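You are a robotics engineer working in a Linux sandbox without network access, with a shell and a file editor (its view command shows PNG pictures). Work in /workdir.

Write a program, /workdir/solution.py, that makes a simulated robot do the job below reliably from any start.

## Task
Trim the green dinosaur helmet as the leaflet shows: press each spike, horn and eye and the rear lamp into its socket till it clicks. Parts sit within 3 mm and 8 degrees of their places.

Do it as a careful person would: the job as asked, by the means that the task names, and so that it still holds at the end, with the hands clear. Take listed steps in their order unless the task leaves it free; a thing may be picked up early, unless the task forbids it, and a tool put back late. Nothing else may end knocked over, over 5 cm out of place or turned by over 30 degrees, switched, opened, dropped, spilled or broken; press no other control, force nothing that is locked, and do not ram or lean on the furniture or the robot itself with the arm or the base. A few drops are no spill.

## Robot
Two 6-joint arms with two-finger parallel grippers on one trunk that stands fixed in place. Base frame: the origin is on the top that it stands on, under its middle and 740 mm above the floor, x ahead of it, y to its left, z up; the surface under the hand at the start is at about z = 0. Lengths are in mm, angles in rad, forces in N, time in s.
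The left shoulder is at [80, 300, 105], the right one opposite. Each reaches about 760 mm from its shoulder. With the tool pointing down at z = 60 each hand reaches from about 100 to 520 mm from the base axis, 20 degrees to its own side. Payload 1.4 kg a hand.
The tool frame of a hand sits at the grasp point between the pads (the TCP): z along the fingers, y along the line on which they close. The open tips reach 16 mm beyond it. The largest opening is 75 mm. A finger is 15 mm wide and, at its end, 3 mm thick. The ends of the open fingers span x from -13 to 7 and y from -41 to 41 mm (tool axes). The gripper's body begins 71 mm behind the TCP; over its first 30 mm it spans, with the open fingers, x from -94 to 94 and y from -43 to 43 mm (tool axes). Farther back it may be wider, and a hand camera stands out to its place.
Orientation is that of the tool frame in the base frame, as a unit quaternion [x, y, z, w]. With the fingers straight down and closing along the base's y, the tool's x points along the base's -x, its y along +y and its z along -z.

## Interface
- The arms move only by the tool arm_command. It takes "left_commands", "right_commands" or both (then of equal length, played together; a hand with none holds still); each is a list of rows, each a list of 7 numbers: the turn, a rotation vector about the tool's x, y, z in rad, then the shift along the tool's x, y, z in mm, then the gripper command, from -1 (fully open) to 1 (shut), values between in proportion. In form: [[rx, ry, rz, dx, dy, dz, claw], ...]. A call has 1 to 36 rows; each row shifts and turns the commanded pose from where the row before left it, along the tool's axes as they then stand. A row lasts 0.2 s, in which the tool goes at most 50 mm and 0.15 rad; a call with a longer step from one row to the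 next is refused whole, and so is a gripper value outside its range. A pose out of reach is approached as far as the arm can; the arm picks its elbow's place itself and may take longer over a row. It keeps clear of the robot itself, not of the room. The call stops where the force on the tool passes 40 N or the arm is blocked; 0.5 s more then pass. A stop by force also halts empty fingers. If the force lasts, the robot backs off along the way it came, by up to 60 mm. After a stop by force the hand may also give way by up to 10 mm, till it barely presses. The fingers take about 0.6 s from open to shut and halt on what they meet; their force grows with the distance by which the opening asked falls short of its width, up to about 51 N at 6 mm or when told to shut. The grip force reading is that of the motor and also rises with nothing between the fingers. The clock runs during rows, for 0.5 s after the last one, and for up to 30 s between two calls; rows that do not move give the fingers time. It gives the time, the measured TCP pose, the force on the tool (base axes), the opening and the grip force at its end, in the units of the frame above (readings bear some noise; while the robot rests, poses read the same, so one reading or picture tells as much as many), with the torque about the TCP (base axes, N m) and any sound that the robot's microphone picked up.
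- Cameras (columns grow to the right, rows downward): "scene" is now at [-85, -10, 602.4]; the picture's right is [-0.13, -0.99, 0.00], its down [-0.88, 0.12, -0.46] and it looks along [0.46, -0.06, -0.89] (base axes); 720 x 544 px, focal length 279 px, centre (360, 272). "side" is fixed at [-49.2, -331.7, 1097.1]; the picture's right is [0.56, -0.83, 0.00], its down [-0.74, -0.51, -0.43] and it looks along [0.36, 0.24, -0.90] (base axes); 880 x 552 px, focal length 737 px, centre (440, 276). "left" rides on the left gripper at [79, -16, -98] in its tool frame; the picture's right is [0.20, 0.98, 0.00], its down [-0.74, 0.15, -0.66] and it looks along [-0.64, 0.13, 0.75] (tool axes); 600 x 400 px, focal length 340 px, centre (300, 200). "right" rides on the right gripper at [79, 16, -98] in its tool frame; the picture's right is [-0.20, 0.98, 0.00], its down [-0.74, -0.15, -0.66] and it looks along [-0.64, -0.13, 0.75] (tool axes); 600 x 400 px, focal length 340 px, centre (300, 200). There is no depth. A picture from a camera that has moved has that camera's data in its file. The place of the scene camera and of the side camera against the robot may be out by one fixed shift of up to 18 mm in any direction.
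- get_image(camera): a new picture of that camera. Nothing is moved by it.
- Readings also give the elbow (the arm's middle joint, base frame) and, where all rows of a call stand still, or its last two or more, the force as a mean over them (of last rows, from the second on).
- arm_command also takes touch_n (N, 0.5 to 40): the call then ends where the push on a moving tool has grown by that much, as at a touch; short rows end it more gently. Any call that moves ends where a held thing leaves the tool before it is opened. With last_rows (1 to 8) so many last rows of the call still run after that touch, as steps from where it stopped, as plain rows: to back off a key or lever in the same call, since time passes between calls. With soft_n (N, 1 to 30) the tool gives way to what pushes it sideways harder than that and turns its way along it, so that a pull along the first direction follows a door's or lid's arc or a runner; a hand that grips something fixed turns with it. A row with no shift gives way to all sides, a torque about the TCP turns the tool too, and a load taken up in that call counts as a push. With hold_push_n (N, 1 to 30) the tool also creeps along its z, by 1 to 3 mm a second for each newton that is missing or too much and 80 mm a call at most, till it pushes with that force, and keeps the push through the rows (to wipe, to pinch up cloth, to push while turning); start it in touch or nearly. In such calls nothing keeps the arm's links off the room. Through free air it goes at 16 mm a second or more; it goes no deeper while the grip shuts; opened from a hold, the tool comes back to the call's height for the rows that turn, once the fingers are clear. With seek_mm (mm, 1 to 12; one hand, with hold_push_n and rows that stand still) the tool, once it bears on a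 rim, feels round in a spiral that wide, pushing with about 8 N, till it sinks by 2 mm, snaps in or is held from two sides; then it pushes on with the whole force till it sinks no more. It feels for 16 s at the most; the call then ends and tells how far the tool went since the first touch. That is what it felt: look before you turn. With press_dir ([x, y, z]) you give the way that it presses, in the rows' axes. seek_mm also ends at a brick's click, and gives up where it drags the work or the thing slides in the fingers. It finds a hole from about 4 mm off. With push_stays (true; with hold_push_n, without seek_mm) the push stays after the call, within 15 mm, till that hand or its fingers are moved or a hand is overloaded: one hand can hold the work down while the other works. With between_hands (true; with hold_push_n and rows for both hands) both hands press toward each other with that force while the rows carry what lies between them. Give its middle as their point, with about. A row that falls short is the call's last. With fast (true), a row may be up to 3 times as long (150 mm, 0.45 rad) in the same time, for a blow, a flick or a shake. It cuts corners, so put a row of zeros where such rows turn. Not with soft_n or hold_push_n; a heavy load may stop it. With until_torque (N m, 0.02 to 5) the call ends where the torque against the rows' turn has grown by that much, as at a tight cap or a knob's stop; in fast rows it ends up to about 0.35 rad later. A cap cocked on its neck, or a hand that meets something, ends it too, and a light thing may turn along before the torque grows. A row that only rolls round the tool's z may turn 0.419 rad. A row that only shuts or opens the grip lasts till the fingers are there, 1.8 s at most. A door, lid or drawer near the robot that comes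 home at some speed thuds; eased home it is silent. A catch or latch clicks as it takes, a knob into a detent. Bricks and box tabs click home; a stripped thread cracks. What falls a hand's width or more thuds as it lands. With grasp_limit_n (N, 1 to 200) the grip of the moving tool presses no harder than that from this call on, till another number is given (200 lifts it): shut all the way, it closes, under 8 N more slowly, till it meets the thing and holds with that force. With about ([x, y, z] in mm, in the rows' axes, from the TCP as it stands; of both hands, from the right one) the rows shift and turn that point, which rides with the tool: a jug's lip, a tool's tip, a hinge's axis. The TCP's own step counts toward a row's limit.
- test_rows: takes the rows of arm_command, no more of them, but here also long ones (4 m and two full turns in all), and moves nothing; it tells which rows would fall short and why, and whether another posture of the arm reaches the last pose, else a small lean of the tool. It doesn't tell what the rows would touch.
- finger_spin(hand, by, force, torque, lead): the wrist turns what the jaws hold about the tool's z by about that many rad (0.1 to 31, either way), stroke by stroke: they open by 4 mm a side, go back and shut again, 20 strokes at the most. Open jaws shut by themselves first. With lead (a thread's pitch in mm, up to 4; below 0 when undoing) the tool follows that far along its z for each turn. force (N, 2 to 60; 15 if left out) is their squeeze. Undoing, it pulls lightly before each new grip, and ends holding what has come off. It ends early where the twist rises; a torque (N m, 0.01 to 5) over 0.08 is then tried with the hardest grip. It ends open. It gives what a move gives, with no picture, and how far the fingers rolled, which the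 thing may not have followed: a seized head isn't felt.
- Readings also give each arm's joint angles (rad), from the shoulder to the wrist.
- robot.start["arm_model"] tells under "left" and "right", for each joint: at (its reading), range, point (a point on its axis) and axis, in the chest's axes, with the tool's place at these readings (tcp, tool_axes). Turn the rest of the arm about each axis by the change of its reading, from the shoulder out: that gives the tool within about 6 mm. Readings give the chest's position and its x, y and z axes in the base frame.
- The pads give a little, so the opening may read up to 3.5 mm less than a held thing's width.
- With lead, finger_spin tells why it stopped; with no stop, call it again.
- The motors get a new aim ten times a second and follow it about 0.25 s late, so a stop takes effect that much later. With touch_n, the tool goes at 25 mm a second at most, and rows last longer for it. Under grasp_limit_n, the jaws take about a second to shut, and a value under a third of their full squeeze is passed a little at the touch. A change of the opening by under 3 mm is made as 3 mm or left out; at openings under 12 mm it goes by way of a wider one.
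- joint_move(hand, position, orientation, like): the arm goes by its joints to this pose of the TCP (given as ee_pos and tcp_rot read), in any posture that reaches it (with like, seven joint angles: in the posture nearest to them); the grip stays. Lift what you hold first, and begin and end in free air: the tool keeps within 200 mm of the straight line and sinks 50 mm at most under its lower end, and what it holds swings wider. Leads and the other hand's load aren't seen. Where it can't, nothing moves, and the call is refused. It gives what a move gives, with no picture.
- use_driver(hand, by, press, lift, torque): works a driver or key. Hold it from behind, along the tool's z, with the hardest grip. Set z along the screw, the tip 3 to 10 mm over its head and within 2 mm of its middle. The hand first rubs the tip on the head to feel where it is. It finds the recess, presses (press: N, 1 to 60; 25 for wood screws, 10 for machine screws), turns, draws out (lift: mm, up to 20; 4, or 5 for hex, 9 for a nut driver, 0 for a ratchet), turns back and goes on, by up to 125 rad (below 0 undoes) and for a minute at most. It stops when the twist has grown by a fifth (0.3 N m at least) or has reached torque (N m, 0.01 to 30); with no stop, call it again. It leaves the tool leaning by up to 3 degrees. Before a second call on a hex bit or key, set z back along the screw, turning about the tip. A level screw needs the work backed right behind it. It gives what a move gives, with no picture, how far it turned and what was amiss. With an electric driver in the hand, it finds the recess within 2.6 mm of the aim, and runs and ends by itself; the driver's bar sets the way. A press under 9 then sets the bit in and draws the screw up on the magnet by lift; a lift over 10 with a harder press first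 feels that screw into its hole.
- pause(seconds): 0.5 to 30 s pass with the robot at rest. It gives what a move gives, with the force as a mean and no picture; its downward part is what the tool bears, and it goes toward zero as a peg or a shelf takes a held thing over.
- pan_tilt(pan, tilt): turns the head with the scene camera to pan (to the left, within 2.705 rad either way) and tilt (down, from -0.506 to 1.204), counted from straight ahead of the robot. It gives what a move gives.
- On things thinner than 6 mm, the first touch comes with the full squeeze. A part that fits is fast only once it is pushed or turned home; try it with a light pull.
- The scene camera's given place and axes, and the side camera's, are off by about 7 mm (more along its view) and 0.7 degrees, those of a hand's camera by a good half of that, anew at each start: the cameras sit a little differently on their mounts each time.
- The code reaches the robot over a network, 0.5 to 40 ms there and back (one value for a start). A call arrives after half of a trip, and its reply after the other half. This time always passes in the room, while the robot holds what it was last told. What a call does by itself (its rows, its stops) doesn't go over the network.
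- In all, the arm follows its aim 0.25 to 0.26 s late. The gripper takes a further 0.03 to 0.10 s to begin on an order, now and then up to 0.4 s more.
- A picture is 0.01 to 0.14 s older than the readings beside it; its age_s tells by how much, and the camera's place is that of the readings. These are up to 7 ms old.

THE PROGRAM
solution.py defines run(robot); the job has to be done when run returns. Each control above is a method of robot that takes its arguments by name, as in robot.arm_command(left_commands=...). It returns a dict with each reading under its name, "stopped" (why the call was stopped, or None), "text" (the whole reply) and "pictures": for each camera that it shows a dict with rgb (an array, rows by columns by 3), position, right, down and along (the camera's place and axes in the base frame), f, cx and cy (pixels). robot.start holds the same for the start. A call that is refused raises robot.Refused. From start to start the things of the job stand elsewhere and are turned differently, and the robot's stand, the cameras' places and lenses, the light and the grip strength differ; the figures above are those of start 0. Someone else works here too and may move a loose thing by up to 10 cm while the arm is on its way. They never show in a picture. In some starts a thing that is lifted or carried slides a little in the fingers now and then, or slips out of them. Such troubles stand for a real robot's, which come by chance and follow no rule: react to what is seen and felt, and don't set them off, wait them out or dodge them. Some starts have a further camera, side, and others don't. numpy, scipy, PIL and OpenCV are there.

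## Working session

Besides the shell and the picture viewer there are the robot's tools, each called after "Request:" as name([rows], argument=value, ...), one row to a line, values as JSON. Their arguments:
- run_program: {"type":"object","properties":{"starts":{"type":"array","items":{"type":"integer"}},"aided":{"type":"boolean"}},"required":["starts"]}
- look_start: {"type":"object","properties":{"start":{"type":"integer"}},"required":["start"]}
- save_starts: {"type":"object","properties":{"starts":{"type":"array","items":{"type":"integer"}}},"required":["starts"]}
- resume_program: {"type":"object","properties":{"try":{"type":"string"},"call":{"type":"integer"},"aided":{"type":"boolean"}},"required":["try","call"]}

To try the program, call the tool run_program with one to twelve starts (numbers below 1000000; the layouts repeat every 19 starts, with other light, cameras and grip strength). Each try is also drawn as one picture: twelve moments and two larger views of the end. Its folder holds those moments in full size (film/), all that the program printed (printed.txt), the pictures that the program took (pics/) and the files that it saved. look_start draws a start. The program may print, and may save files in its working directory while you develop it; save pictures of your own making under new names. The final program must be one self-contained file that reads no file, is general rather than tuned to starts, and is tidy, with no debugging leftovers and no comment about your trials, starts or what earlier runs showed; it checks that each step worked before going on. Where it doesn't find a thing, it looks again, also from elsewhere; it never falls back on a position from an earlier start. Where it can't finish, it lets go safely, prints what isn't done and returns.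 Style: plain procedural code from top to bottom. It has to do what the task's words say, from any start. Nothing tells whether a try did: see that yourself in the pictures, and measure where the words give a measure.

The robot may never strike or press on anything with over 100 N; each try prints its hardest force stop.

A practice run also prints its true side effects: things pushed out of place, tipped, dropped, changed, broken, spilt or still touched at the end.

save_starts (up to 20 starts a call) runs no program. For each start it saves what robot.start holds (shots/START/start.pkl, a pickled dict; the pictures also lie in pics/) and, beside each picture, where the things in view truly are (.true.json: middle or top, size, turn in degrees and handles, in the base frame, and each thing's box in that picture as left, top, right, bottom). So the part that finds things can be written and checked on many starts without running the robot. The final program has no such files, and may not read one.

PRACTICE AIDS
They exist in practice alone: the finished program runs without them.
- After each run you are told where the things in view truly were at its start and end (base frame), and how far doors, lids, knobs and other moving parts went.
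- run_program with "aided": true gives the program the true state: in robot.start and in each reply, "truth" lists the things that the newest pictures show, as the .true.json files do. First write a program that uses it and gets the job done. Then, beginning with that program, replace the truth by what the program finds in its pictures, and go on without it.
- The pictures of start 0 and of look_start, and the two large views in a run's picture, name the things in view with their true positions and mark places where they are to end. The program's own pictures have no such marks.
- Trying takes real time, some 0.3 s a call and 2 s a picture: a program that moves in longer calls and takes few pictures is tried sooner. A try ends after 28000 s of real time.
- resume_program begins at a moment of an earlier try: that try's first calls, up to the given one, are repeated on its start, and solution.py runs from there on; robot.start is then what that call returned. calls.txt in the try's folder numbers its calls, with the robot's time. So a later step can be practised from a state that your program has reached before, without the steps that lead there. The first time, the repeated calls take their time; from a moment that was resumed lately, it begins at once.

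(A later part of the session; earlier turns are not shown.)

Request:
run_program(starts=[19,20,22,24,25,26,27,30,31,32])

```text
start 19: the program ran to its end; ended at 2115 s after 882 calls; force stops 0; side effects: none; picture: runs/018_start19/film.png
truly, at the start (base frame, mm): small spike middle [209.0, 52.0, 6.0], turned -146.0 degrees; medium spike middle [483.0, -426.0, 6.0], turned -139.0 degrees; tall spike middle [408.0, 80.0, 33.0], turned -90.0 degrees; tall spike middle [333.0, -460.0, 33.0], turned -90.0 degrees; medium spike middle [229.0, 168.0, 6.0], turned -156.0 degrees; small spike middle [349.0, -539.0, 6.0], turned -91.0 degrees; dinosaur horn middle [351.0, 320.0, 25.0], turned -135.0 degrees; dinosaur horn middle [396.0, -596.0, 9.0], turned 42.0 degrees; dinosaur eye middle [460.0, 160.0, 16.0], turned -68.0 degrees; dinosaur eye middle [198.0, -202.0, 16.0], turned 125.0 degrees; rear lamp middle [585.0, 2.0, 15.0], turned -62.0 degrees; dinosaur helmet middle [370.0, -120.0, 78.0], turned -90.0 degrees; leaflet middle [643.0, -367.0, 133.0], turned -96.0 degrees
truly, at the end (base frame, mm): small spike middle [281.0, -120.0, 116.0], turned 89.0 degrees; medium spike middle [307.0, -120.0, 138.0], turned 89.0 degrees; tall spike middle [375.0, -121.0, 157.0], turned -91.0 degrees; tall spike middle [339.0, -120.0, 154.0], turned -91.0 degrees; medium spike middle [409.0, -121.0, 147.0], turned -91.0 degrees; small spike middle [439.0, -122.0, 130.0], turned 90.0 degrees; dinosaur horn middle [330.0, -65.0, 133.0], turned 72.0 degrees; dinosaur horn middle [329.0, -175.0, 133.0], turned 73.0 degrees; dinosaur eye middle [281.0, -75.0, 93.0], turned -83.0 degrees; dinosaur eye middle [280.0, -164.0, 93.0], turned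 59.0 degrees; rear lamp middle [465.0, -122.0, 103.0], turned -90.0 degrees; leaflet middle [643.0, -367.0, 133.0], turned -96.0 degrees; dinosaur helmet middle [369.0, -121.0, 78.0], turned -91.0 degrees
real 5542 sim 2115 clicked 11

start 20: the program ran to its end; ended at 2058 s after 975 calls; force stops 0; side effects: none; picture: runs/018_start20/film.png
truly, at the start (base frame, mm): small spike middle [190.0, 186.0, 6.0], turned 51.0 degrees; medium spike middle [131.0, -372.0, 6.0], turned 68.0 degrees; tall spike middle [408.0, 80.0, 33.0], turned -90.0 degrees; tall spike middle [333.0, -460.0, 33.0], turned -90.0 degrees; medium spike middle [397.0, 315.0, 6.0], turned 51.0 degrees; small spike middle [384.0, -267.0, 6.0], turned -121.0 degrees; dinosaur horn middle [456.0, 112.0, 25.0], turned -53.0 degrees; dinosaur horn middle [391.0, -546.0, 9.0], turned -179.0 degrees; dinosaur eye middle [542.0, -12.0, 16.0], turned 165.0 degrees; dinosaur eye middle [263.0, -559.0, 16.0], turned -43.0 degrees; rear lamp middle [115.0, -43.0, 15.0], turned -65.0 degrees; dinosaur helmet middle [370.0, -120.0, 78.0], turned -90.0 degrees; leaflet middle [630.0, -371.0, 133.0], turned -92.0 degrees
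truly, at the end (base frame, mm): small spike middle [439.0, -124.0, 130.0], turned -92.0 degrees; medium spike middle [307.0, -119.0, 138.0], turned 88.0 degrees; tall spike middle [375.0, -122.0, 157.0], turned -91.0 degrees; tall spike middle [339.0, -120.0, 154.0], turned -92.0 degrees; medium spike middle [409.0, -123.0, 147.0], turned -92.0 degrees; small spike middle [281.0, -118.0, 116.0], turned -91.0 degrees; dinosaur horn middle [327.0, -175.0, 133.0], turned -154.0 degrees; dinosaur horn middle [331.0, -65.0, 133.0], turned -61.0 degrees; dinosaur eye middle [282.0, -74.0, 93.0], turned 73.0 degrees; dinosaur eye middle [278.0, -162.0, 93.0], turned 101.0 degrees; rear lamp middle [464.0, -125.0, 103.0], turned 88.0 degrees; leaflet middle [630.0, -371.0, 133.0], turned -92.0 degrees; dinosaur helmet middle [369.0, -121.0, 78.0], turned -92.0 degrees
real 5115 sim 2058 clicked 11

start 22: the program ran to its end; ended at 1352 s after 561 calls; force stops 0; side effects: dino helmet tipped; picture: runs/018_start22/film.png
truly, at the start (base frame, mm): small spike middle [221.0, 59.0, 6.0], turned -177.0 degrees; medium spike middle [150.0, -227.0, 6.0], turned 62.0 degrees; tall spike middle [358.0, 30.0, 33.0], turned -90.0 degrees; tall spike middle [283.0, -510.0, 33.0], turned -90.0 degrees; medium spike middle [179.0, 13.0, 6.0], turned 81.0 degrees; small spike middle [365.0, -313.0, 6.0], turned -168.0 degrees; dinosaur horn middle [536.0, 80.0, 25.0], turned 178.0 degrees; dinosaur horn middle [161.0, -473.0, 25.0], turned 123.0 degrees; dinosaur eye middle [90.0, -53.0, 16.0], turned 40.0 degrees; dinosaur eye middle [282.0, -315.0, 16.0], turned -45.0 degrees; rear lamp middle [394.0, -32.0, 15.0], turned -162.0 degrees; dinosaur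 helmet middle [320.0, -170.0, 78.0], turned -90.0 degrees; leaflet middle [553.0, -517.0, 133.0], turned -105.0 degrees
truly, at the end (base frame, mm): small spike middle [221.0, 59.0, 6.0], turned -177.0 degrees; medium spike middle [174.0, -631.0, 13.0], turned 113.0 degrees; tall spike middle [500.0, -263.0, 47.0], turned -38.0 degrees; tall spike middle [479.0, -277.0, 22.0], turned -38.0 degrees; medium spike middle [516.0, -258.0, 78.0], turned 142.0 degrees; small spike middle [365.0, -313.0, 6.0], turned -168.0 degrees; dinosaur horn middle [536.0, 80.0, 25.0], turned 178.0 degrees; dinosaur eye middle [102.0, -27.0, 13.0], turned -37.0 degrees; dinosaur eye middle [159.0, -67.0, 16.0], turned -22.0 degrees; rear lamp middle [394.0, -32.0, 15.0], turned -162.0 degrees; dinosaur helmet middle [463.0, -327.0, 81.0], turned -38.0 degrees; leaflet middle [557.0, -519.0, 133.0], turned -106.0 degrees
real 3795 sim 1352 clicked 3

start 24: the program ran to its end; ended at 1946 s after 870 calls; force stops 0; side effects: none; picture: runs/018_start24/film.png
truly, at the start (base frame, mm): small spike middle [310.0, 223.0, 6.0], turned -3.0 degrees; medium spike middle [211.0, -497.0, 6.0], turned 103.0 degrees; tall spike middle [408.0, 30.0, 33.0], turned -90.0 degrees; tall spike middle [333.0, -510.0, 33.0], turned -90.0 degrees; medium spike middle [229.0, -23.0, 6.0], turned 34.0 degrees; small spike middle [320.0, -562.0, 6.0], turned 164.0 degrees; dinosaur horn middle [561.0, 71.0, 25.0], turned 164.0 degrees; dinosaur horn middle [287.0, -422.0, 25.0], turned -169.0 degrees; dinosaur eye middle [210.0, 182.0, 16.0], turned -12.0 degrees; dinosaur eye middle [354.0, -303.0, 16.0], turned -92.0 degrees; rear lamp middle [595.0, 173.0, 15.0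], turned -23.0 degrees; dinosaur helmet middle [370.0, -170.0, 78.0], turned -90.0 degrees; leaflet middle [639.0, -413.0, 133.0], turned -94.0 degrees
truly, at the end (base frame, mm): small spike middle [281.0, -168.0, 116.0], turned 89.0 degrees; medium spike middle [307.0, -169.0, 138.0], turned 88.0 degrees; tall spike middle [339.0, -170.0, 154.0], turned -93.0 degrees; tall spike middle [375.0, -171.0, 157.0], turned -92.0 degrees; medium spike middle [409.0, -173.0, 147.0], turned -92.0 degrees; small spike middle [439.0, -174.0, 130.0], turned -92.0 degrees; dinosaur horn middle [331.0, -115.0, 133.0], turned 156.0 degrees; dinosaur horn middle [327.0, -225.0, 133.0], turned -136.0 degrees; dinosaur eye middle [278.0, -212.0, 93.0], turned -7.0 degrees; dinosaur eye middle [282.0, -123.0, 93.0], turned -30.0 degrees; rear lamp middle [464.0, -175.0, 103.0], turned -92.0 degrees; leaflet middle [639.0, -413.0, 133.0], turned -94.0 degrees; dinosaur helmet middle [369.0, -171.0, 78.0], turned -92.0 degrees
real 4866 sim 1946 clicked 11

start 25: the program ran to its end; ended at 1176 s after 378 calls; force stops 0; side effects: none; picture: runs/018_start25/film.png
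truly, at the start (base frame, mm): small spike middle [171.0, 222.0, 6.0], turned -138.0 degrees; medium spike middle [140.0, -591.0, 6.0], turned 118.0 degrees; tall spike middle [308.0, 30.0, 33.0], turned -90.0 degrees; tall spike middle [233.0, -510.0, 33.0], turned -90.0 degrees; medium spike middle [126.0, 142.0, 6.0], turned -62.0 degrees; small spike middle [280.0, -313.0, 6.0], turned 71.0 degrees; dinosaur horn middle [286.0, -23.0, 25.0], turned -135.0 degrees; dinosaur horn middle [188.0, -383.0, 25.0], turned -136.0 degrees; dinosaur eye middle [274.0, 220.0, 16.0], turned -158.0 degrees; dinosaur eye middle [74.0, -496.0, 16.0], turned 17.0 degrees; rear lamp middle [381.0, 159.0, 11.0], turned -104.0 degrees; dinosaur helmet middle [270.0, -170.0, 78.0], turned -90.0 degrees; leaflet middle [530.0, -474.0, 133.0], turned -95.0 degrees
truly, at the end (base frame, mm): small spike middle [171.0, 222.0, 6.0], turned -138.0 degrees; medium spike middle [433.0, -240.0, 13.0], turned -102.0 degrees; tall spike middle [275.0, -171.0, 157.0], turned -91.0 degrees; tall spike middle [239.0, -171.0, 154.0], turned -91.0 degrees; medium spike middle [309.0, -171.0, 147.0], turned -91.0 degrees; small spike middle [280.0, -313.0, 6.0], turned 71.0 degrees; dinosaur horn middle [286.0, -23.0, 25.0], turned -135.0 degrees; dinosaur horn middle [188.0, -383.0, 25.0], turned -136.0 degrees; dinosaur eye middle [274.0, 220.0, 16.0], turned -158.0 degrees; dinosaur eye middle [74.0, -496.0, 16.0], turned 17.0 degrees; rear lamp middle [381.0, 159.0, 11.0], turned -104.0 degrees; leaflet middle [530.0, -474.0, 133.0], turned -95.0 degrees; dinosaur helmet middle [269.0, -171.0, 78.0], turned -90.0 degrees
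real 3557 sim 1176 clicked 3

start 26: the program ran to its end; ended at 2225 s after 1092 calls; force stops 0; side effects: none; picture: runs/018_start26/film.png
truly, at the start (base frame, mm): small spike middle [129.0, 0.0, 6.0], turned -161.0 degrees; medium spike middle [460.0, -429.0, 6.0], turned 137.0 degrees; tall spike middle [408.0, -20.0, 33.0], turned -90.0 degrees; tall spike middle [333.0, -560.0, 33.0], turned -90.0 degrees; medium spike middle [409.0, -80.0, 6.0], turned -27.0 degrees; small spike middle [267.0, -362.0, 6.0], turned 54.0 degrees; dinosaur horn middle [477.0, 101.0, 25.0], turned -99.0 degrees; dinosaur horn middle [387.0, -650.0, 9.0], turned -177.0 degrees; dinosaur eye middle [533.0, 78.0, 16.0], turned -135.0 degrees; dinosaur eye middle [272.0, -621.0, 16.0], turned -54.0 degrees; rear lamp middle [318.0, 223.0, 15.0], turned 44.0 degrees; dinosaur helmet middle [370.0, -219.0, 78.0], turned -90.0 degrees; leaflet middle [610.0, -576.0, 133.0], turned -91.0 degrees
truly, at the end (base frame, mm): small spike middle [283.0, -223.0, 116.0], turned 91.0 degrees; medium spike middle [309.0, -223.0, 138.0], turned -89.0 degrees; tall spike middle [377.0, -221.0, 157.0], turned -89.0 degrees; tall spike middle [341.0, -222.0, 154.0], turned -89.0 degrees; medium spike middle [411.0, -220.0, 147.0], turned -89.0 degrees; small spike middle [441.0, -220.0, 130.0], turned -89.0 degrees; dinosaur horn middle [330.0, -167.0, 133.0], turned 25.0 degrees; dinosaur horn middle [332.0, -277.0, 133.0], turned -172.0 degrees; dinosaur eye middle [281.0, -179.0, 93.0], turned 81.0 degrees; dinosaur eye middle [282.0, -268.0, 94.0], turned 62.0 degrees; rear lamp middle [466.0, -219.0, 103.0], turned -89.0 degrees; dinosaur helmet middle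 [371.0, -221.0, 78.0], turned -89.0 degrees; leaflet middle [610.0, -576.0, 133.0], turned -91.0 degrees
real 5625 sim 2225 clicked 11

start 27: the program ran to its end; ended at 921 s after 293 calls; force stops 0; side effects: none; picture: runs/018_start27/film.png
truly, at the start (base frame, mm): small spike middle [143.0, 234.0, 6.0], turned 130.0 degrees; medium spike middle [371.0, -369.0, 6.0], turned -105.0 degrees; tall spike middle [308.0, 80.0, 33.0], turned -90.0 degrees; tall spike middle [233.0, -460.0, 33.0], turned -90.0 degrees; medium spike middle [104.0, 16.0, 6.0], turned 119.0 degrees; small spike middle [289.0, -264.0, 6.0], turned 70.0 degrees; dinosaur horn middle [303.0, 330.0, 25.0], turned 123.0 degrees; dinosaur horn middle [168.0, -320.0, 9.0], turned 45.0 degrees; dinosaur eye middle [23.0, 106.0, 16.0], turned -146.0 degrees; dinosaur eye middle [188.0, -519.0, 16.0], turned 125.0 degrees; rear lamp middle [282.0, 23.0, 19.0], turned -101.0 degrees; leaflet middle [540.0, -415.0, 133.0], turned -99.0 degrees; dinosaur helmet middle [270.0, -120.0, 78.0], turned -90.0 degrees
truly, at the end (base frame, mm): small spike middle [143.0, 234.0, 6.0], turned 130.0 degrees; medium spike middle [143.0, 141.0, 6.0], turned -136.0 degrees; tall spike middle [241.0, -120.0, 154.0], turned -90.0 degrees; tall spike middle [277.0, -120.0, 157.0], turned -91.0 degrees; medium spike middle [209.0, -120.0, 138.0], turned 90.0 degrees; small spike middle [289.0, -264.0, 6.0], turned 70.0 degrees; dinosaur horn middle [303.0, 330.0, 25.0], turned 123.0 degrees; dinosaur horn middle [168.0, -320.0, 9.0], turned 45.0 degrees; dinosaur eye middle [23.0, 106.0, 16.0], turned -146.0 degrees; dinosaur eye middle [188.0, -519.0, 16.0], turned 125.0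 degrees; rear lamp middle [282.0, 23.0, 19.0], turned -101.0 degrees; dinosaur helmet middle [271.0, -120.0, 78.0], turned -90.0 degrees
real 2886 sim 703 clicked 3

start 30: the program ran to its end; ended at 1297 s after 607 calls; force stops 0; side effects: none; picture: runs/018_start30/film.png
truly, at the start (base frame, mm): small spike middle [180.0, 35.0, 6.0], turned -38.0 degrees; medium spike middle [406.0, -313.0, 6.0], turned -144.0 degrees; tall spike middle [358.0, 30.0, 33.0], turned -90.0 degrees; tall spike middle [283.0, -510.0, 33.0], turned -90.0 degrees; medium spike middle [450.0, 113.0, 6.0], turned 100.0 degrees; small spike middle [348.0, -614.0, 6.0], turned -165.0 degrees; dinosaur horn middle [319.0, -22.0, 25.0], turned 122.0 degrees; dinosaur horn middle [141.0, -286.0, 25.0], turned -152.0 degrees; dinosaur eye middle [219.0, 230.0, 16.0], turned -64.0 degrees; dinosaur eye middle [222.0, -593.0, 16.0], turned 54.0 degrees; rear lamp middle [256.0, -30.0, 11.0], turned -2.0 degrees; dinosaur helmet middle [320.0, -170.0, 78.0], turned -90.0 degrees; leaflet middle [593.0, -465.0, 133.0], turned -96.0 degrees
truly, at the end (base frame, mm): small spike middle [389.0, -172.0, 130.0], turned -90.0 degrees; medium spike middle [360.0, -172.0, 147.0], turned -91.0 degrees; tall spike middle [290.0, -171.0, 154.0], turned -91.0 degrees; tall spike middle [325.0, -171.0, 157.0], turned -91.0 degrees; medium spike middle [258.0, -171.0, 138.0], turned -91.0 degrees; small spike middle [232.0, -170.0, 116.0], turned 89.0 degrees; dinosaur horn middle [280.0, -116.0, 133.0], turned 164.0 degrees; dinosaur horn middle [141.0, -286.0, 25.0], turned -152.0 degrees; dinosaur eye middle [219.0, 230.0, 16.0], turned -64.0 degrees; dinosaur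 eye middle [222.0, -593.0, 16.0], turned 54.0 degrees; rear lamp middle [256.0, -30.0, 11.0], turned -2.0 degrees; leaflet middle [593.0, -465.0, 133.0], turned -96.0 degrees; dinosaur helmet middle [320.0, -171.0, 78.0], turned -91.0 degrees
real 3632 sim 1297 clicked 7

start 31: the program ran to its end; ended at 2278 s after 1062 calls; force stops 0; side effects: none; picture: runs/018_start31/film.png
truly, at the start (base frame, mm): small spike middle [409.0, 21.0, 6.0], turned -15.0 degrees; medium spike middle [458.0, -317.0, 6.0], turned -88.0 degrees; tall spike middle [408.0, 80.0, 33.0], turned -90.0 degrees; tall spike middle [333.0, -460.0, 33.0], turned -90.0 degrees; medium spike middle [354.0, 304.0, 6.0], turned -4.0 degrees; small spike middle [477.0, -484.0, 6.0], turned -116.0 degrees; dinosaur horn middle [504.0, 169.0, 9.0], turned -90.0 degrees; dinosaur eye middle [454.0, 276.0, 13.0], turned -35.0 degrees; dinosaur eye middle [484.0, -381.0, 16.0], turned 55.0 degrees; rear lamp middle [271.0, 80.0, 15.0], turned -135.0 degrees; leaflet middle [649.0, -293.0, 133.0], turned -99.0 degrees; dinosaur helmet middle [370.0, -120.0, 78.0], turned -90.0 degrees
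truly, at the end (base frame, mm): small spike middle [439.0, -120.0, 130.0], turned -89.0 degrees; medium spike middle [409.0, -120.0, 147.0], turned -90.0 degrees; tall spike middle [375.0, -120.0, 157.0], turned -90.0 degrees; tall spike middle [339.0, -120.0, 154.0], turned -90.0 degrees; medium spike middle [307.0, -120.0, 138.0], turned 90.0 degrees; small spike middle [281.0, -120.0, 116.0], turned -90.0 degrees; dinosaur horn middle [329.0, -65.0, 133.0], turned -35.0 degrees; dinosaur horn middle [329.0, -175.0, 133.0], turned -13.0 degrees; dinosaur eye middle [280.0, -164.0, 93.0], turned -160.0 degrees; dinosaur eye middle [280.0, -76.0, 93.0], turned 153.0 degrees; rear lamp middle [464.0, -120.0, 103.0], turned 90.0 degrees; dinosaur helmet middle [369.0, -120.0, 78.0], turned -90.0 degrees; leaflet middle [650.0, -293.0, 133.0], turned -99.0 degrees
real 5778 sim 2278 clicked 11

start 32: the program ran to its end; ended at 2115 s after 956 calls; force stops 0; side effects: none; picture: runs/018_start32/film.png
truly, at the start (base frame, mm): small spike middle [190.0, 58.0, 6.0], turned 55.0 degrees; medium spike middle [472.0, -539.0, 6.0], turned -167.0 degrees; tall spike middle [408.0, 80.0, 33.0], turned -90.0 degrees; tall spike middle [333.0, -460.0, 33.0], turned -90.0 degrees; medium spike middle [206.0, 202.0, 6.0], turned 58.0 degrees; small spike middle [479.0, -427.0, 6.0], turned 8.0 degrees; dinosaur horn middle [392.0, 304.0, 9.0], turned -180.0 degrees; dinosaur horn middle [358.0, -267.0, 9.0], turned 122.0 degrees; dinosaur eye middle [461.0, 181.0, 16.0], turned -29.0 degrees; dinosaur eye middle [333.0, -255.0, 16.0], turned -99.0 degrees; rear lamp middle [121.0, 99.0, 15.0], turned 3.0 degrees; dinosaur helmet middle [370.0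, -120.0, 78.0], turned -90.0 degrees; leaflet middle [651.0, -454.0, 133.0], turned -99.0 degrees
truly, at the end (base frame, mm): small spike middle [283.0, -124.0, 116.0], turned -88.0 degrees; medium spike middle [309.0, -124.0, 138.0], turned 92.0 degrees; tall spike middle [377.0, -121.0, 157.0], turned -88.0 degrees; tall spike middle [341.0, -122.0, 154.0], turned -89.0 degrees; medium spike middle [411.0, -120.0, 147.0], turned -88.0 degrees; small spike middle [441.0, -119.0, 130.0], turned -88.0 degrees; dinosaur horn middle [333.0, -178.0, 133.0], turned 16.0 degrees; dinosaur horn middle [329.0, -68.0, 133.0], turned -20.0 degrees; dinosaur eye middle [284.0, -169.0, 93.0], turned -57.0 degrees; dinosaur eye middle [280.0, -79.0, 94.0], turned -39.0 degrees; rear lamp middle [137.0, -110.0, 22.0], turned -178.0 degrees; dinosaur helmet middle [371.0, -121.0, 78.0], turned -88.0 degrees; leaflet middle [651.0, -454.0, 133.0], turned -99.0 degrees
real 5454 sim 2114 clicked 10
```

```bash
cd /workdir; ls; ls runs | tail -15; python dev/sm.py 018
```

```text
__pycache__
dev
pics
runs
shots
solution.py
src
src_v1
src_v2
src_v3
start0
v
016_start0
016_start2
016_start4
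016_start5
017_start4
018_start19
018_start20
018_start22
018_start24
018_start25
018_start26
018_start27
018_start30
018_start31
018_start32
== 19 real 5542 sim 2115 clicked 11 taps 1111112121111112
    !#57 a place is out of sight of both hands 
   #162 medium L w27 p-45 c2.0 !#166 something holds L arm back 
   #266 medium R w27 p-45 c2.0 #278 ->H !#282 something holds L arm back [1]
   #337 small R w27 p50 c2.2 #346 ->H !#348 HEARD ['heard: thud'] !#348 R arm was stopped: stopped in row 24 (R hand): held thing L tool; comm 
   #423 small L w12 p0 c0.1 #433 ->S !#437 R arm was stopped: a row was out of reach !#439 L arm was stopped: a row was out of reach 
   #439 again #439 ->S !#452 L arm was stopped: a row was out of reach 
   #685 horn L w19 p65 c0.0 #694 ->S !#717 L arm was stopped: stopped in row 3 (L hand): arm was blocked; command [1]
== 20 real 5115 sim 2058 clicked 11 taps 1211111115111511
   #176 medium L w27 p-45 c2.0 !#180 medium is not where it was !#181 L arm was stopped: a row was out of reach 
   #357 medium L w12 p20 c0.1 #366 ->S !#370 R arm was stopped: a row was out of reach !#372 L arm was stopped: a row was out of reach 
   #440 small L w27 p90 c0.6 #451 ->T !#461 L arm was stopped: a row was out of reach 
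   #568 small R w27 p55 c2.2 #579 ->H [5]
   #649 small L w12 p10 c0.1 #659 ->S !#663 R arm was stopped: stopped in row 19 (L hand): arm was blocked (arm ne !#684 something holds L arm back [1]
   #778 eye L w27 p50 c0.0 #790 ->S [5]
== 22 real 3795 sim 1352 clicked 3 taps 1111111111
   #208 medium R w44 p100 c2.0 !#211 R arm was stopped: a row was out of reach 
   #220 medium R w44 p270 c2.0 !#222 R arm was stopped: a row was out of reach 
   #222 medium L w29 p-60 c3.4 !#231 L arm was stopped: a row was out of reach !#240 something holds R arm back !#242 R arm was stopped: stopped in row 3 (R hand): held thing L tool; comma !#244 R arm was stopped: a row was out of reach 
   #251 medium L w29 p-60 c4.3 !#256 something holds L arm back 
   #256 medium L w29 p-55 c4.3 !#260 medium is not where it was 
   #326 medium R w12 p35 c0.0 #339 ->S !#345 hole is not to be seen 
   #372 medium R w12 p40 c0.2 #384 ->S !#390 hole is not to be seen 
   #416 medium R w12 p30 c0.1 #426 ->S !#432 hole is not to be seen 
   #455 medium R w12 p30 c0.1 #465 ->S !#471 hole is not to be seen 
   #495 medium R w12 p30 c0.1 #505 ->S !#511 hole is not to be seen 
   #536 medium R w12 p45 c0.1 #545 ->S !#551 hole is not to be seen !#552 SETDOWN 
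== 24 real 4866 sim 1946 clicked 11 taps 131111111111112
   #576 horn L w19 p40 c0.2 #588 ->S !#617 something holds L arm back [1]
   #662 eye R w27 p-20 c0.0 !#667 R arm was stopped: a row was out of reach 
   #741 eye R w27 p65 c0.0 !#749 fingers do not get down beside eye 
== 25 real 3557 sim 1176 clicked 3 taps 1111111
    !#43 a place is out of sight of both hands 
   SURVEY ['horn'] [4, 3] 
   #170 medium R w27 p-45 c2.0 #179 ->H !#197 R arm was stopped: a row was out of reach [1]
   #197 again #197 ->H !#217 R arm was stopped: a row was out of reach [1]
   #339 medium R w12 p5 c0.0 #349 ->S !#351 HEARD ['heard: thud'] !#351 R arm was stopped: stopped in row 12 (R hand): held thing L tool; comm !#377 no way to grip medium 
== 26 real 5625 sim 2225 clicked 11 taps 1111121121841613
    !#22 something holds L arm back !#49 a place is out of sight of both hands 
   #386 small R w27 p50 c1.3 !#394 fingers do not get down beside small 
   #588 horn L w19 p0 c0.0 #601 ->S [8]
   #740 horn R w19 p65 c0.0 #751 ->S !#809 horn did not click [4]
   #862 eye L w27 p30 c0.3 #873 ->S [6]
   #1020 lamp L w22 p85 c1.0 #1032 ->S !#1034 something holds L arm back 
   #1034 again #1034 ->S !#1084 L arm was stopped: stopped in row 3 (L hand): arm was blocked; command !#1090 something holds L arm back [3]
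== 27 real 2886 sim 703 clicked 3 taps 2111
    !#53 a place is out of sight of both hands 
   SURVEY ['lamp'] [4, 3] 
   #274 medium R w27 p-45 c2.0 !#276 R arm was stopped: a row was out of reach 
   #276 medium R w27 p-45 c2.0 !#276 joint_move was refused: it found no way there; nothing moved 
   #276 medium R w27 p-45 c2.0 !#276 joint_move was refused: it found no way there; nothing moved 
   #276 medium R w27 p-45 c2.0 !#276 joint_move was refused: it found no way there; nothing moved 
   #276 medium R w27 p-45 c2.0 !#276 joint_move was refused: it found no way there; nothing moved 
   #276 medium R w27 p-45 c2.0 !#276 joint_move was refused: it found no way there; nothing moved 
   #276 medium R w27 p-45 c2.0 !#276 joint_move was refused: it found no way there; nothing moved 
   #276 medium R w27 p-45 c2.0 !#276 joint_move was refused: it found no way there; nothing moved 
   #276 medium R w27 p-45 c2.0 !#276 joint_move was refused: it found no way there; nothing moved 
   #276 medium R w27 p-45 c2.0 !#276 joint_move was refused: it found no way there; nothing moved 
   #276 medium R w27 p-45 c2.0 !#276 joint_move was refused: it found no way there; nothing moved 
   #276 medium R w27 p-45 c2.0 !#276 joint_move was refused: it found no way there; nothing moved 
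   #276 medium R w27 p-45 c2.0 !#276 joint_move was refused: it found no way there; nothing moved 
   #276 medium R w27 p-45 c2.0 !#276 joint_move was refused: it found no way there; nothing moved 
   #276 medium R w27 p-45 c2.0 !#276 joint_move was refused: it found no way there; nothing moved 
== 30 real 3632 sim 1297 clicked 7 taps 11111121112
   #565 horn R w19 p-15 c0.0 !#567 R arm was stopped: a row was out of reach 
   #567 horn R w19 p-20 c0.0 !#569 R arm was stopped: a row was out of reach 
   #569 horn R w19 p-20 c0.0 !#572 R arm was stopped: a row was out of reach 
   #572 horn R w19 p-25 c0.0 !#575 R arm was stopped: a row was out of reach 
   #575 horn R w19 p-15 c0.0 !#578 R arm was stopped: a row was out of reach 
   #578 horn R w19 p-10 c0.0 !#580 R arm was stopped: a row was out of reach 
   #580 horn R w19 p-35 c0.0 !#583 R arm was stopped: a row was out of reach 
   #583 horn R w19 p-20 c0.0 !#586 R arm was stopped: a row was out of reach 
   #586 horn R w19 p-20 c0.0 !#589 R arm was stopped: a row was out of reach 
   #589 horn R w19 p-15 c0.6 !#592 R arm was stopped: a row was out of reach 
   #592 horn R w19 p-5 c0.0 !#594 R arm was stopped: a row was out of reach 
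   #594 horn R w19 p-20 c0.0 !#596 R arm was stopped: a row was out of reach 
   #596 horn R w19 p-25 c0.0 !#599 R arm was stopped: a row was out of reach 
   #599 horn R w19 p-5 c0.0 !#602 R arm was stopped: a row was out of reach 
   #602 horn R w19 p-25 c0.0 !#604 R arm was stopped: a row was out of reach 
== 31 real 5778 sim 2278 clicked 11 taps 111121341112111111
   #259 medium L w27 p90 c1.2 #270 ->T !#280 L arm was stopped: a row was out of reach 
   #707 horn R w19 p0 c0.0 #717 ->S !#740 horn did not click [1]
   #741 again #741 ->S !#781 horn did not click [2]
   #952 eye L w27 p80 c0.0 #964 ->S !#987 L arm was stopped: stopped in row 3 (L hand): arm was blocked; command [1]
== 32 real 5454 sim 2114 clicked 10 taps 1111112212111113
   #381 small L w12 p10 c0.0 !#390 L arm was stopped: stopped in row 4 (L hand): held thing L tool; comma 
   #557 horn L w19 p65 c0.0 #566 ->S !#589 L arm was stopped: stopped in row 3 (L hand): arm was blocked; command [1]
   #665 eye L w27 p0 c0.0 #676 ->S !#678 HEARD ['heard: thud'] !#678 L arm was stopped: stopped in row 12 (L hand): held thing L tool; comm 
   #692 eye R w27 p30 c0.3 #704 ->S !#729 eye did not click [1]
   #730 again #730 ->S !#760 L arm was stopped: a row was out of reach !#761 R arm was stopped: a row was out of reach [1]
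   #798 eye L w27 p70 c0.0 #809 ->S !#813 something holds R arm back !#817 something holds L arm back 
   #817 again #817 ->S !#839 L arm was stopped: stopped in row 3 (L hand): arm was blocked; command !#839 SETDOWN [1]
   #855 eye L w27 p80 c0.0 #863 ->S !#909 L arm was stopped: stopped in row 3 (L hand): arm was blocked (hand on [3]
   #920 lamp L w22 p-40 c0.0 #930 ->T !#939 L arm was stopped: a row was out of reach !#939 joint_move was refused: it found no way there; nothing moved 
```

```bash
cd /workdir; wc -l src/*.py; cat src/s93_job.py
```

```text
  164 src/s1_geometry.py
  189 src/s2_shapes.py
  102 src/s3_room.py
  259 src/s4_motion.py
  177 src/s5_plan.py
  117 src/s6_views.py
  163 src/s7_match.py
   57 src/s8_calibrate.py
  197 src/s90_fixtures.py
  203 src/s91_parts.py
  302 src/s92_handle.py
  107 src/s93_job.py
 2037 total


# ---------------------------------------------------------------- the job

def open_sockets(cell, kind):
    return [socket for socket in cell.sockets
            if socket.kind is kind and not any(part.socket is socket for part in cell.parts)]


def loose_parts(cell, kind=None):
    return [part for part in cell.parts if part.socket is None and kind in (None, part.kind)]


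def next_pair(cell, kind):
    """The part to fit next and its socket, from the pairing that is the cheapest in all."""
    lost = [part for part in lost_parts(cell) if part.last_place is not None or part.kind is kind]
    if lost:
        search(cell, lost, near=lost[0].last_place)
        for part in lost:
            part.last_place = None
    parts, sockets = [part for part in loose_parts(cell, kind) if part.T is not None], open_sockets(cell, kind)
    if not parts:
        raise Setback(f'no loose {kind.name} was found')
    if len(sockets) == 1:
        return parts[0], sockets[0]
    costs = np.array([[getattr(plan_transfer(cell, part, socket), 'cost', 40.0) for socket in sockets] for part in parts])
    p, s = np.unravel_index(np.argmin(1.01 * costs + costs[::-1, ::-1] * (len(parts) - 1)), costs.shape)
    return parts[p], sockets[s]


def move_part(cell, part, socket):
    """Bring a part one station nearer to its socket."""
    if all(arm.held is not part for arm in cell.arms):
        if not part.checked:
            inspect(cell, part)
        plan = plan_transfer(cell, part, socket)
        if plan is None:
            raise Setback(f'no way to grip the {part.kind.name}')
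        pick(cell, plan)
    plan = plan_transfer(cell, part, socket)
    if plan is None:
        set_down(cell, next(arm for arm in cell.arms if arm.held is part))
        raise Setback(f'the {part.kind.name} could not be brought on as it was held')
    deliver(cell, plan)


def free_hands(cell, patience):
    """After a setback: give up a part that is home, gone from the hand, held askew or has failed too often."""
    for arm in cell.arms:
        part = arm.held
        if part is None:
            continue
        if part.socket is not None:
            let_go(cell, arm)
        elif arm.opening < 2.0:
            arm.held = None
            lose(part)
        elif not holds_well(arm) or arm.failures >= (patience if arm.sees_held else min(patience, 1)):
            set_down(cell, arm)


def fit_kind(cell, kind):
    """Fit all parts of a kind; gives whether that was done."""
    cell.setbacks, part, socket = 0, None, None
    for _ in range(45):
        try:
            free_hands(cell, patience=3)
            if not open_sockets(cell, kind):
                return True
            if part is None or part.socket is not None or part.T is None:
                part, socket = next_pair(cell, kind)
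            move_part(cell, part, socket)
        except Setback as setback:
            print('Trying again:', setback)
            cell.setbacks += 1
            if cell.setbacks > 14:
                break
    return not open_sockets(cell, kind)


def finish(cell):
    """Put down what is still held, draw both hands back and tell what isn't done."""
    for _ in range(3):
        try:
            free_hands(cell, patience=0)
            for arm in cell.arms:
                park(cell, arm)
            break
        except Setback as setback:
            print('While drawing back:', setback)
    missing = [socket.kind.name for kind in KINDS for socket in open_sockets(cell, kind)]
    print('Not fitted: ' + ', '.join(missing) if missing else 'All parts have clicked into their sockets.')


def run(robot):
    cell = Record(robot=robot, arms=[new_arm(name, robot.start) for name in SIDES], fixtures=[], clicked=False,
                  setbacks=0, random=np.random.default_rng(0),
                  sockets=[Record(kind=kind, T=T @ pose(p=SEAT * EZ)) for kind, T in STEPS],
                  parts=[body(kind.shape, None, kind=kind, socket=None, last_place=None) for kind, _ in STEPS])
    try:
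        survey(cell)
        for kind in KINDS:
            if not fit_kind(cell, kind):
                break
    except Setback as setback:
        print('Stopping:', setback)
    finish(cell)
```

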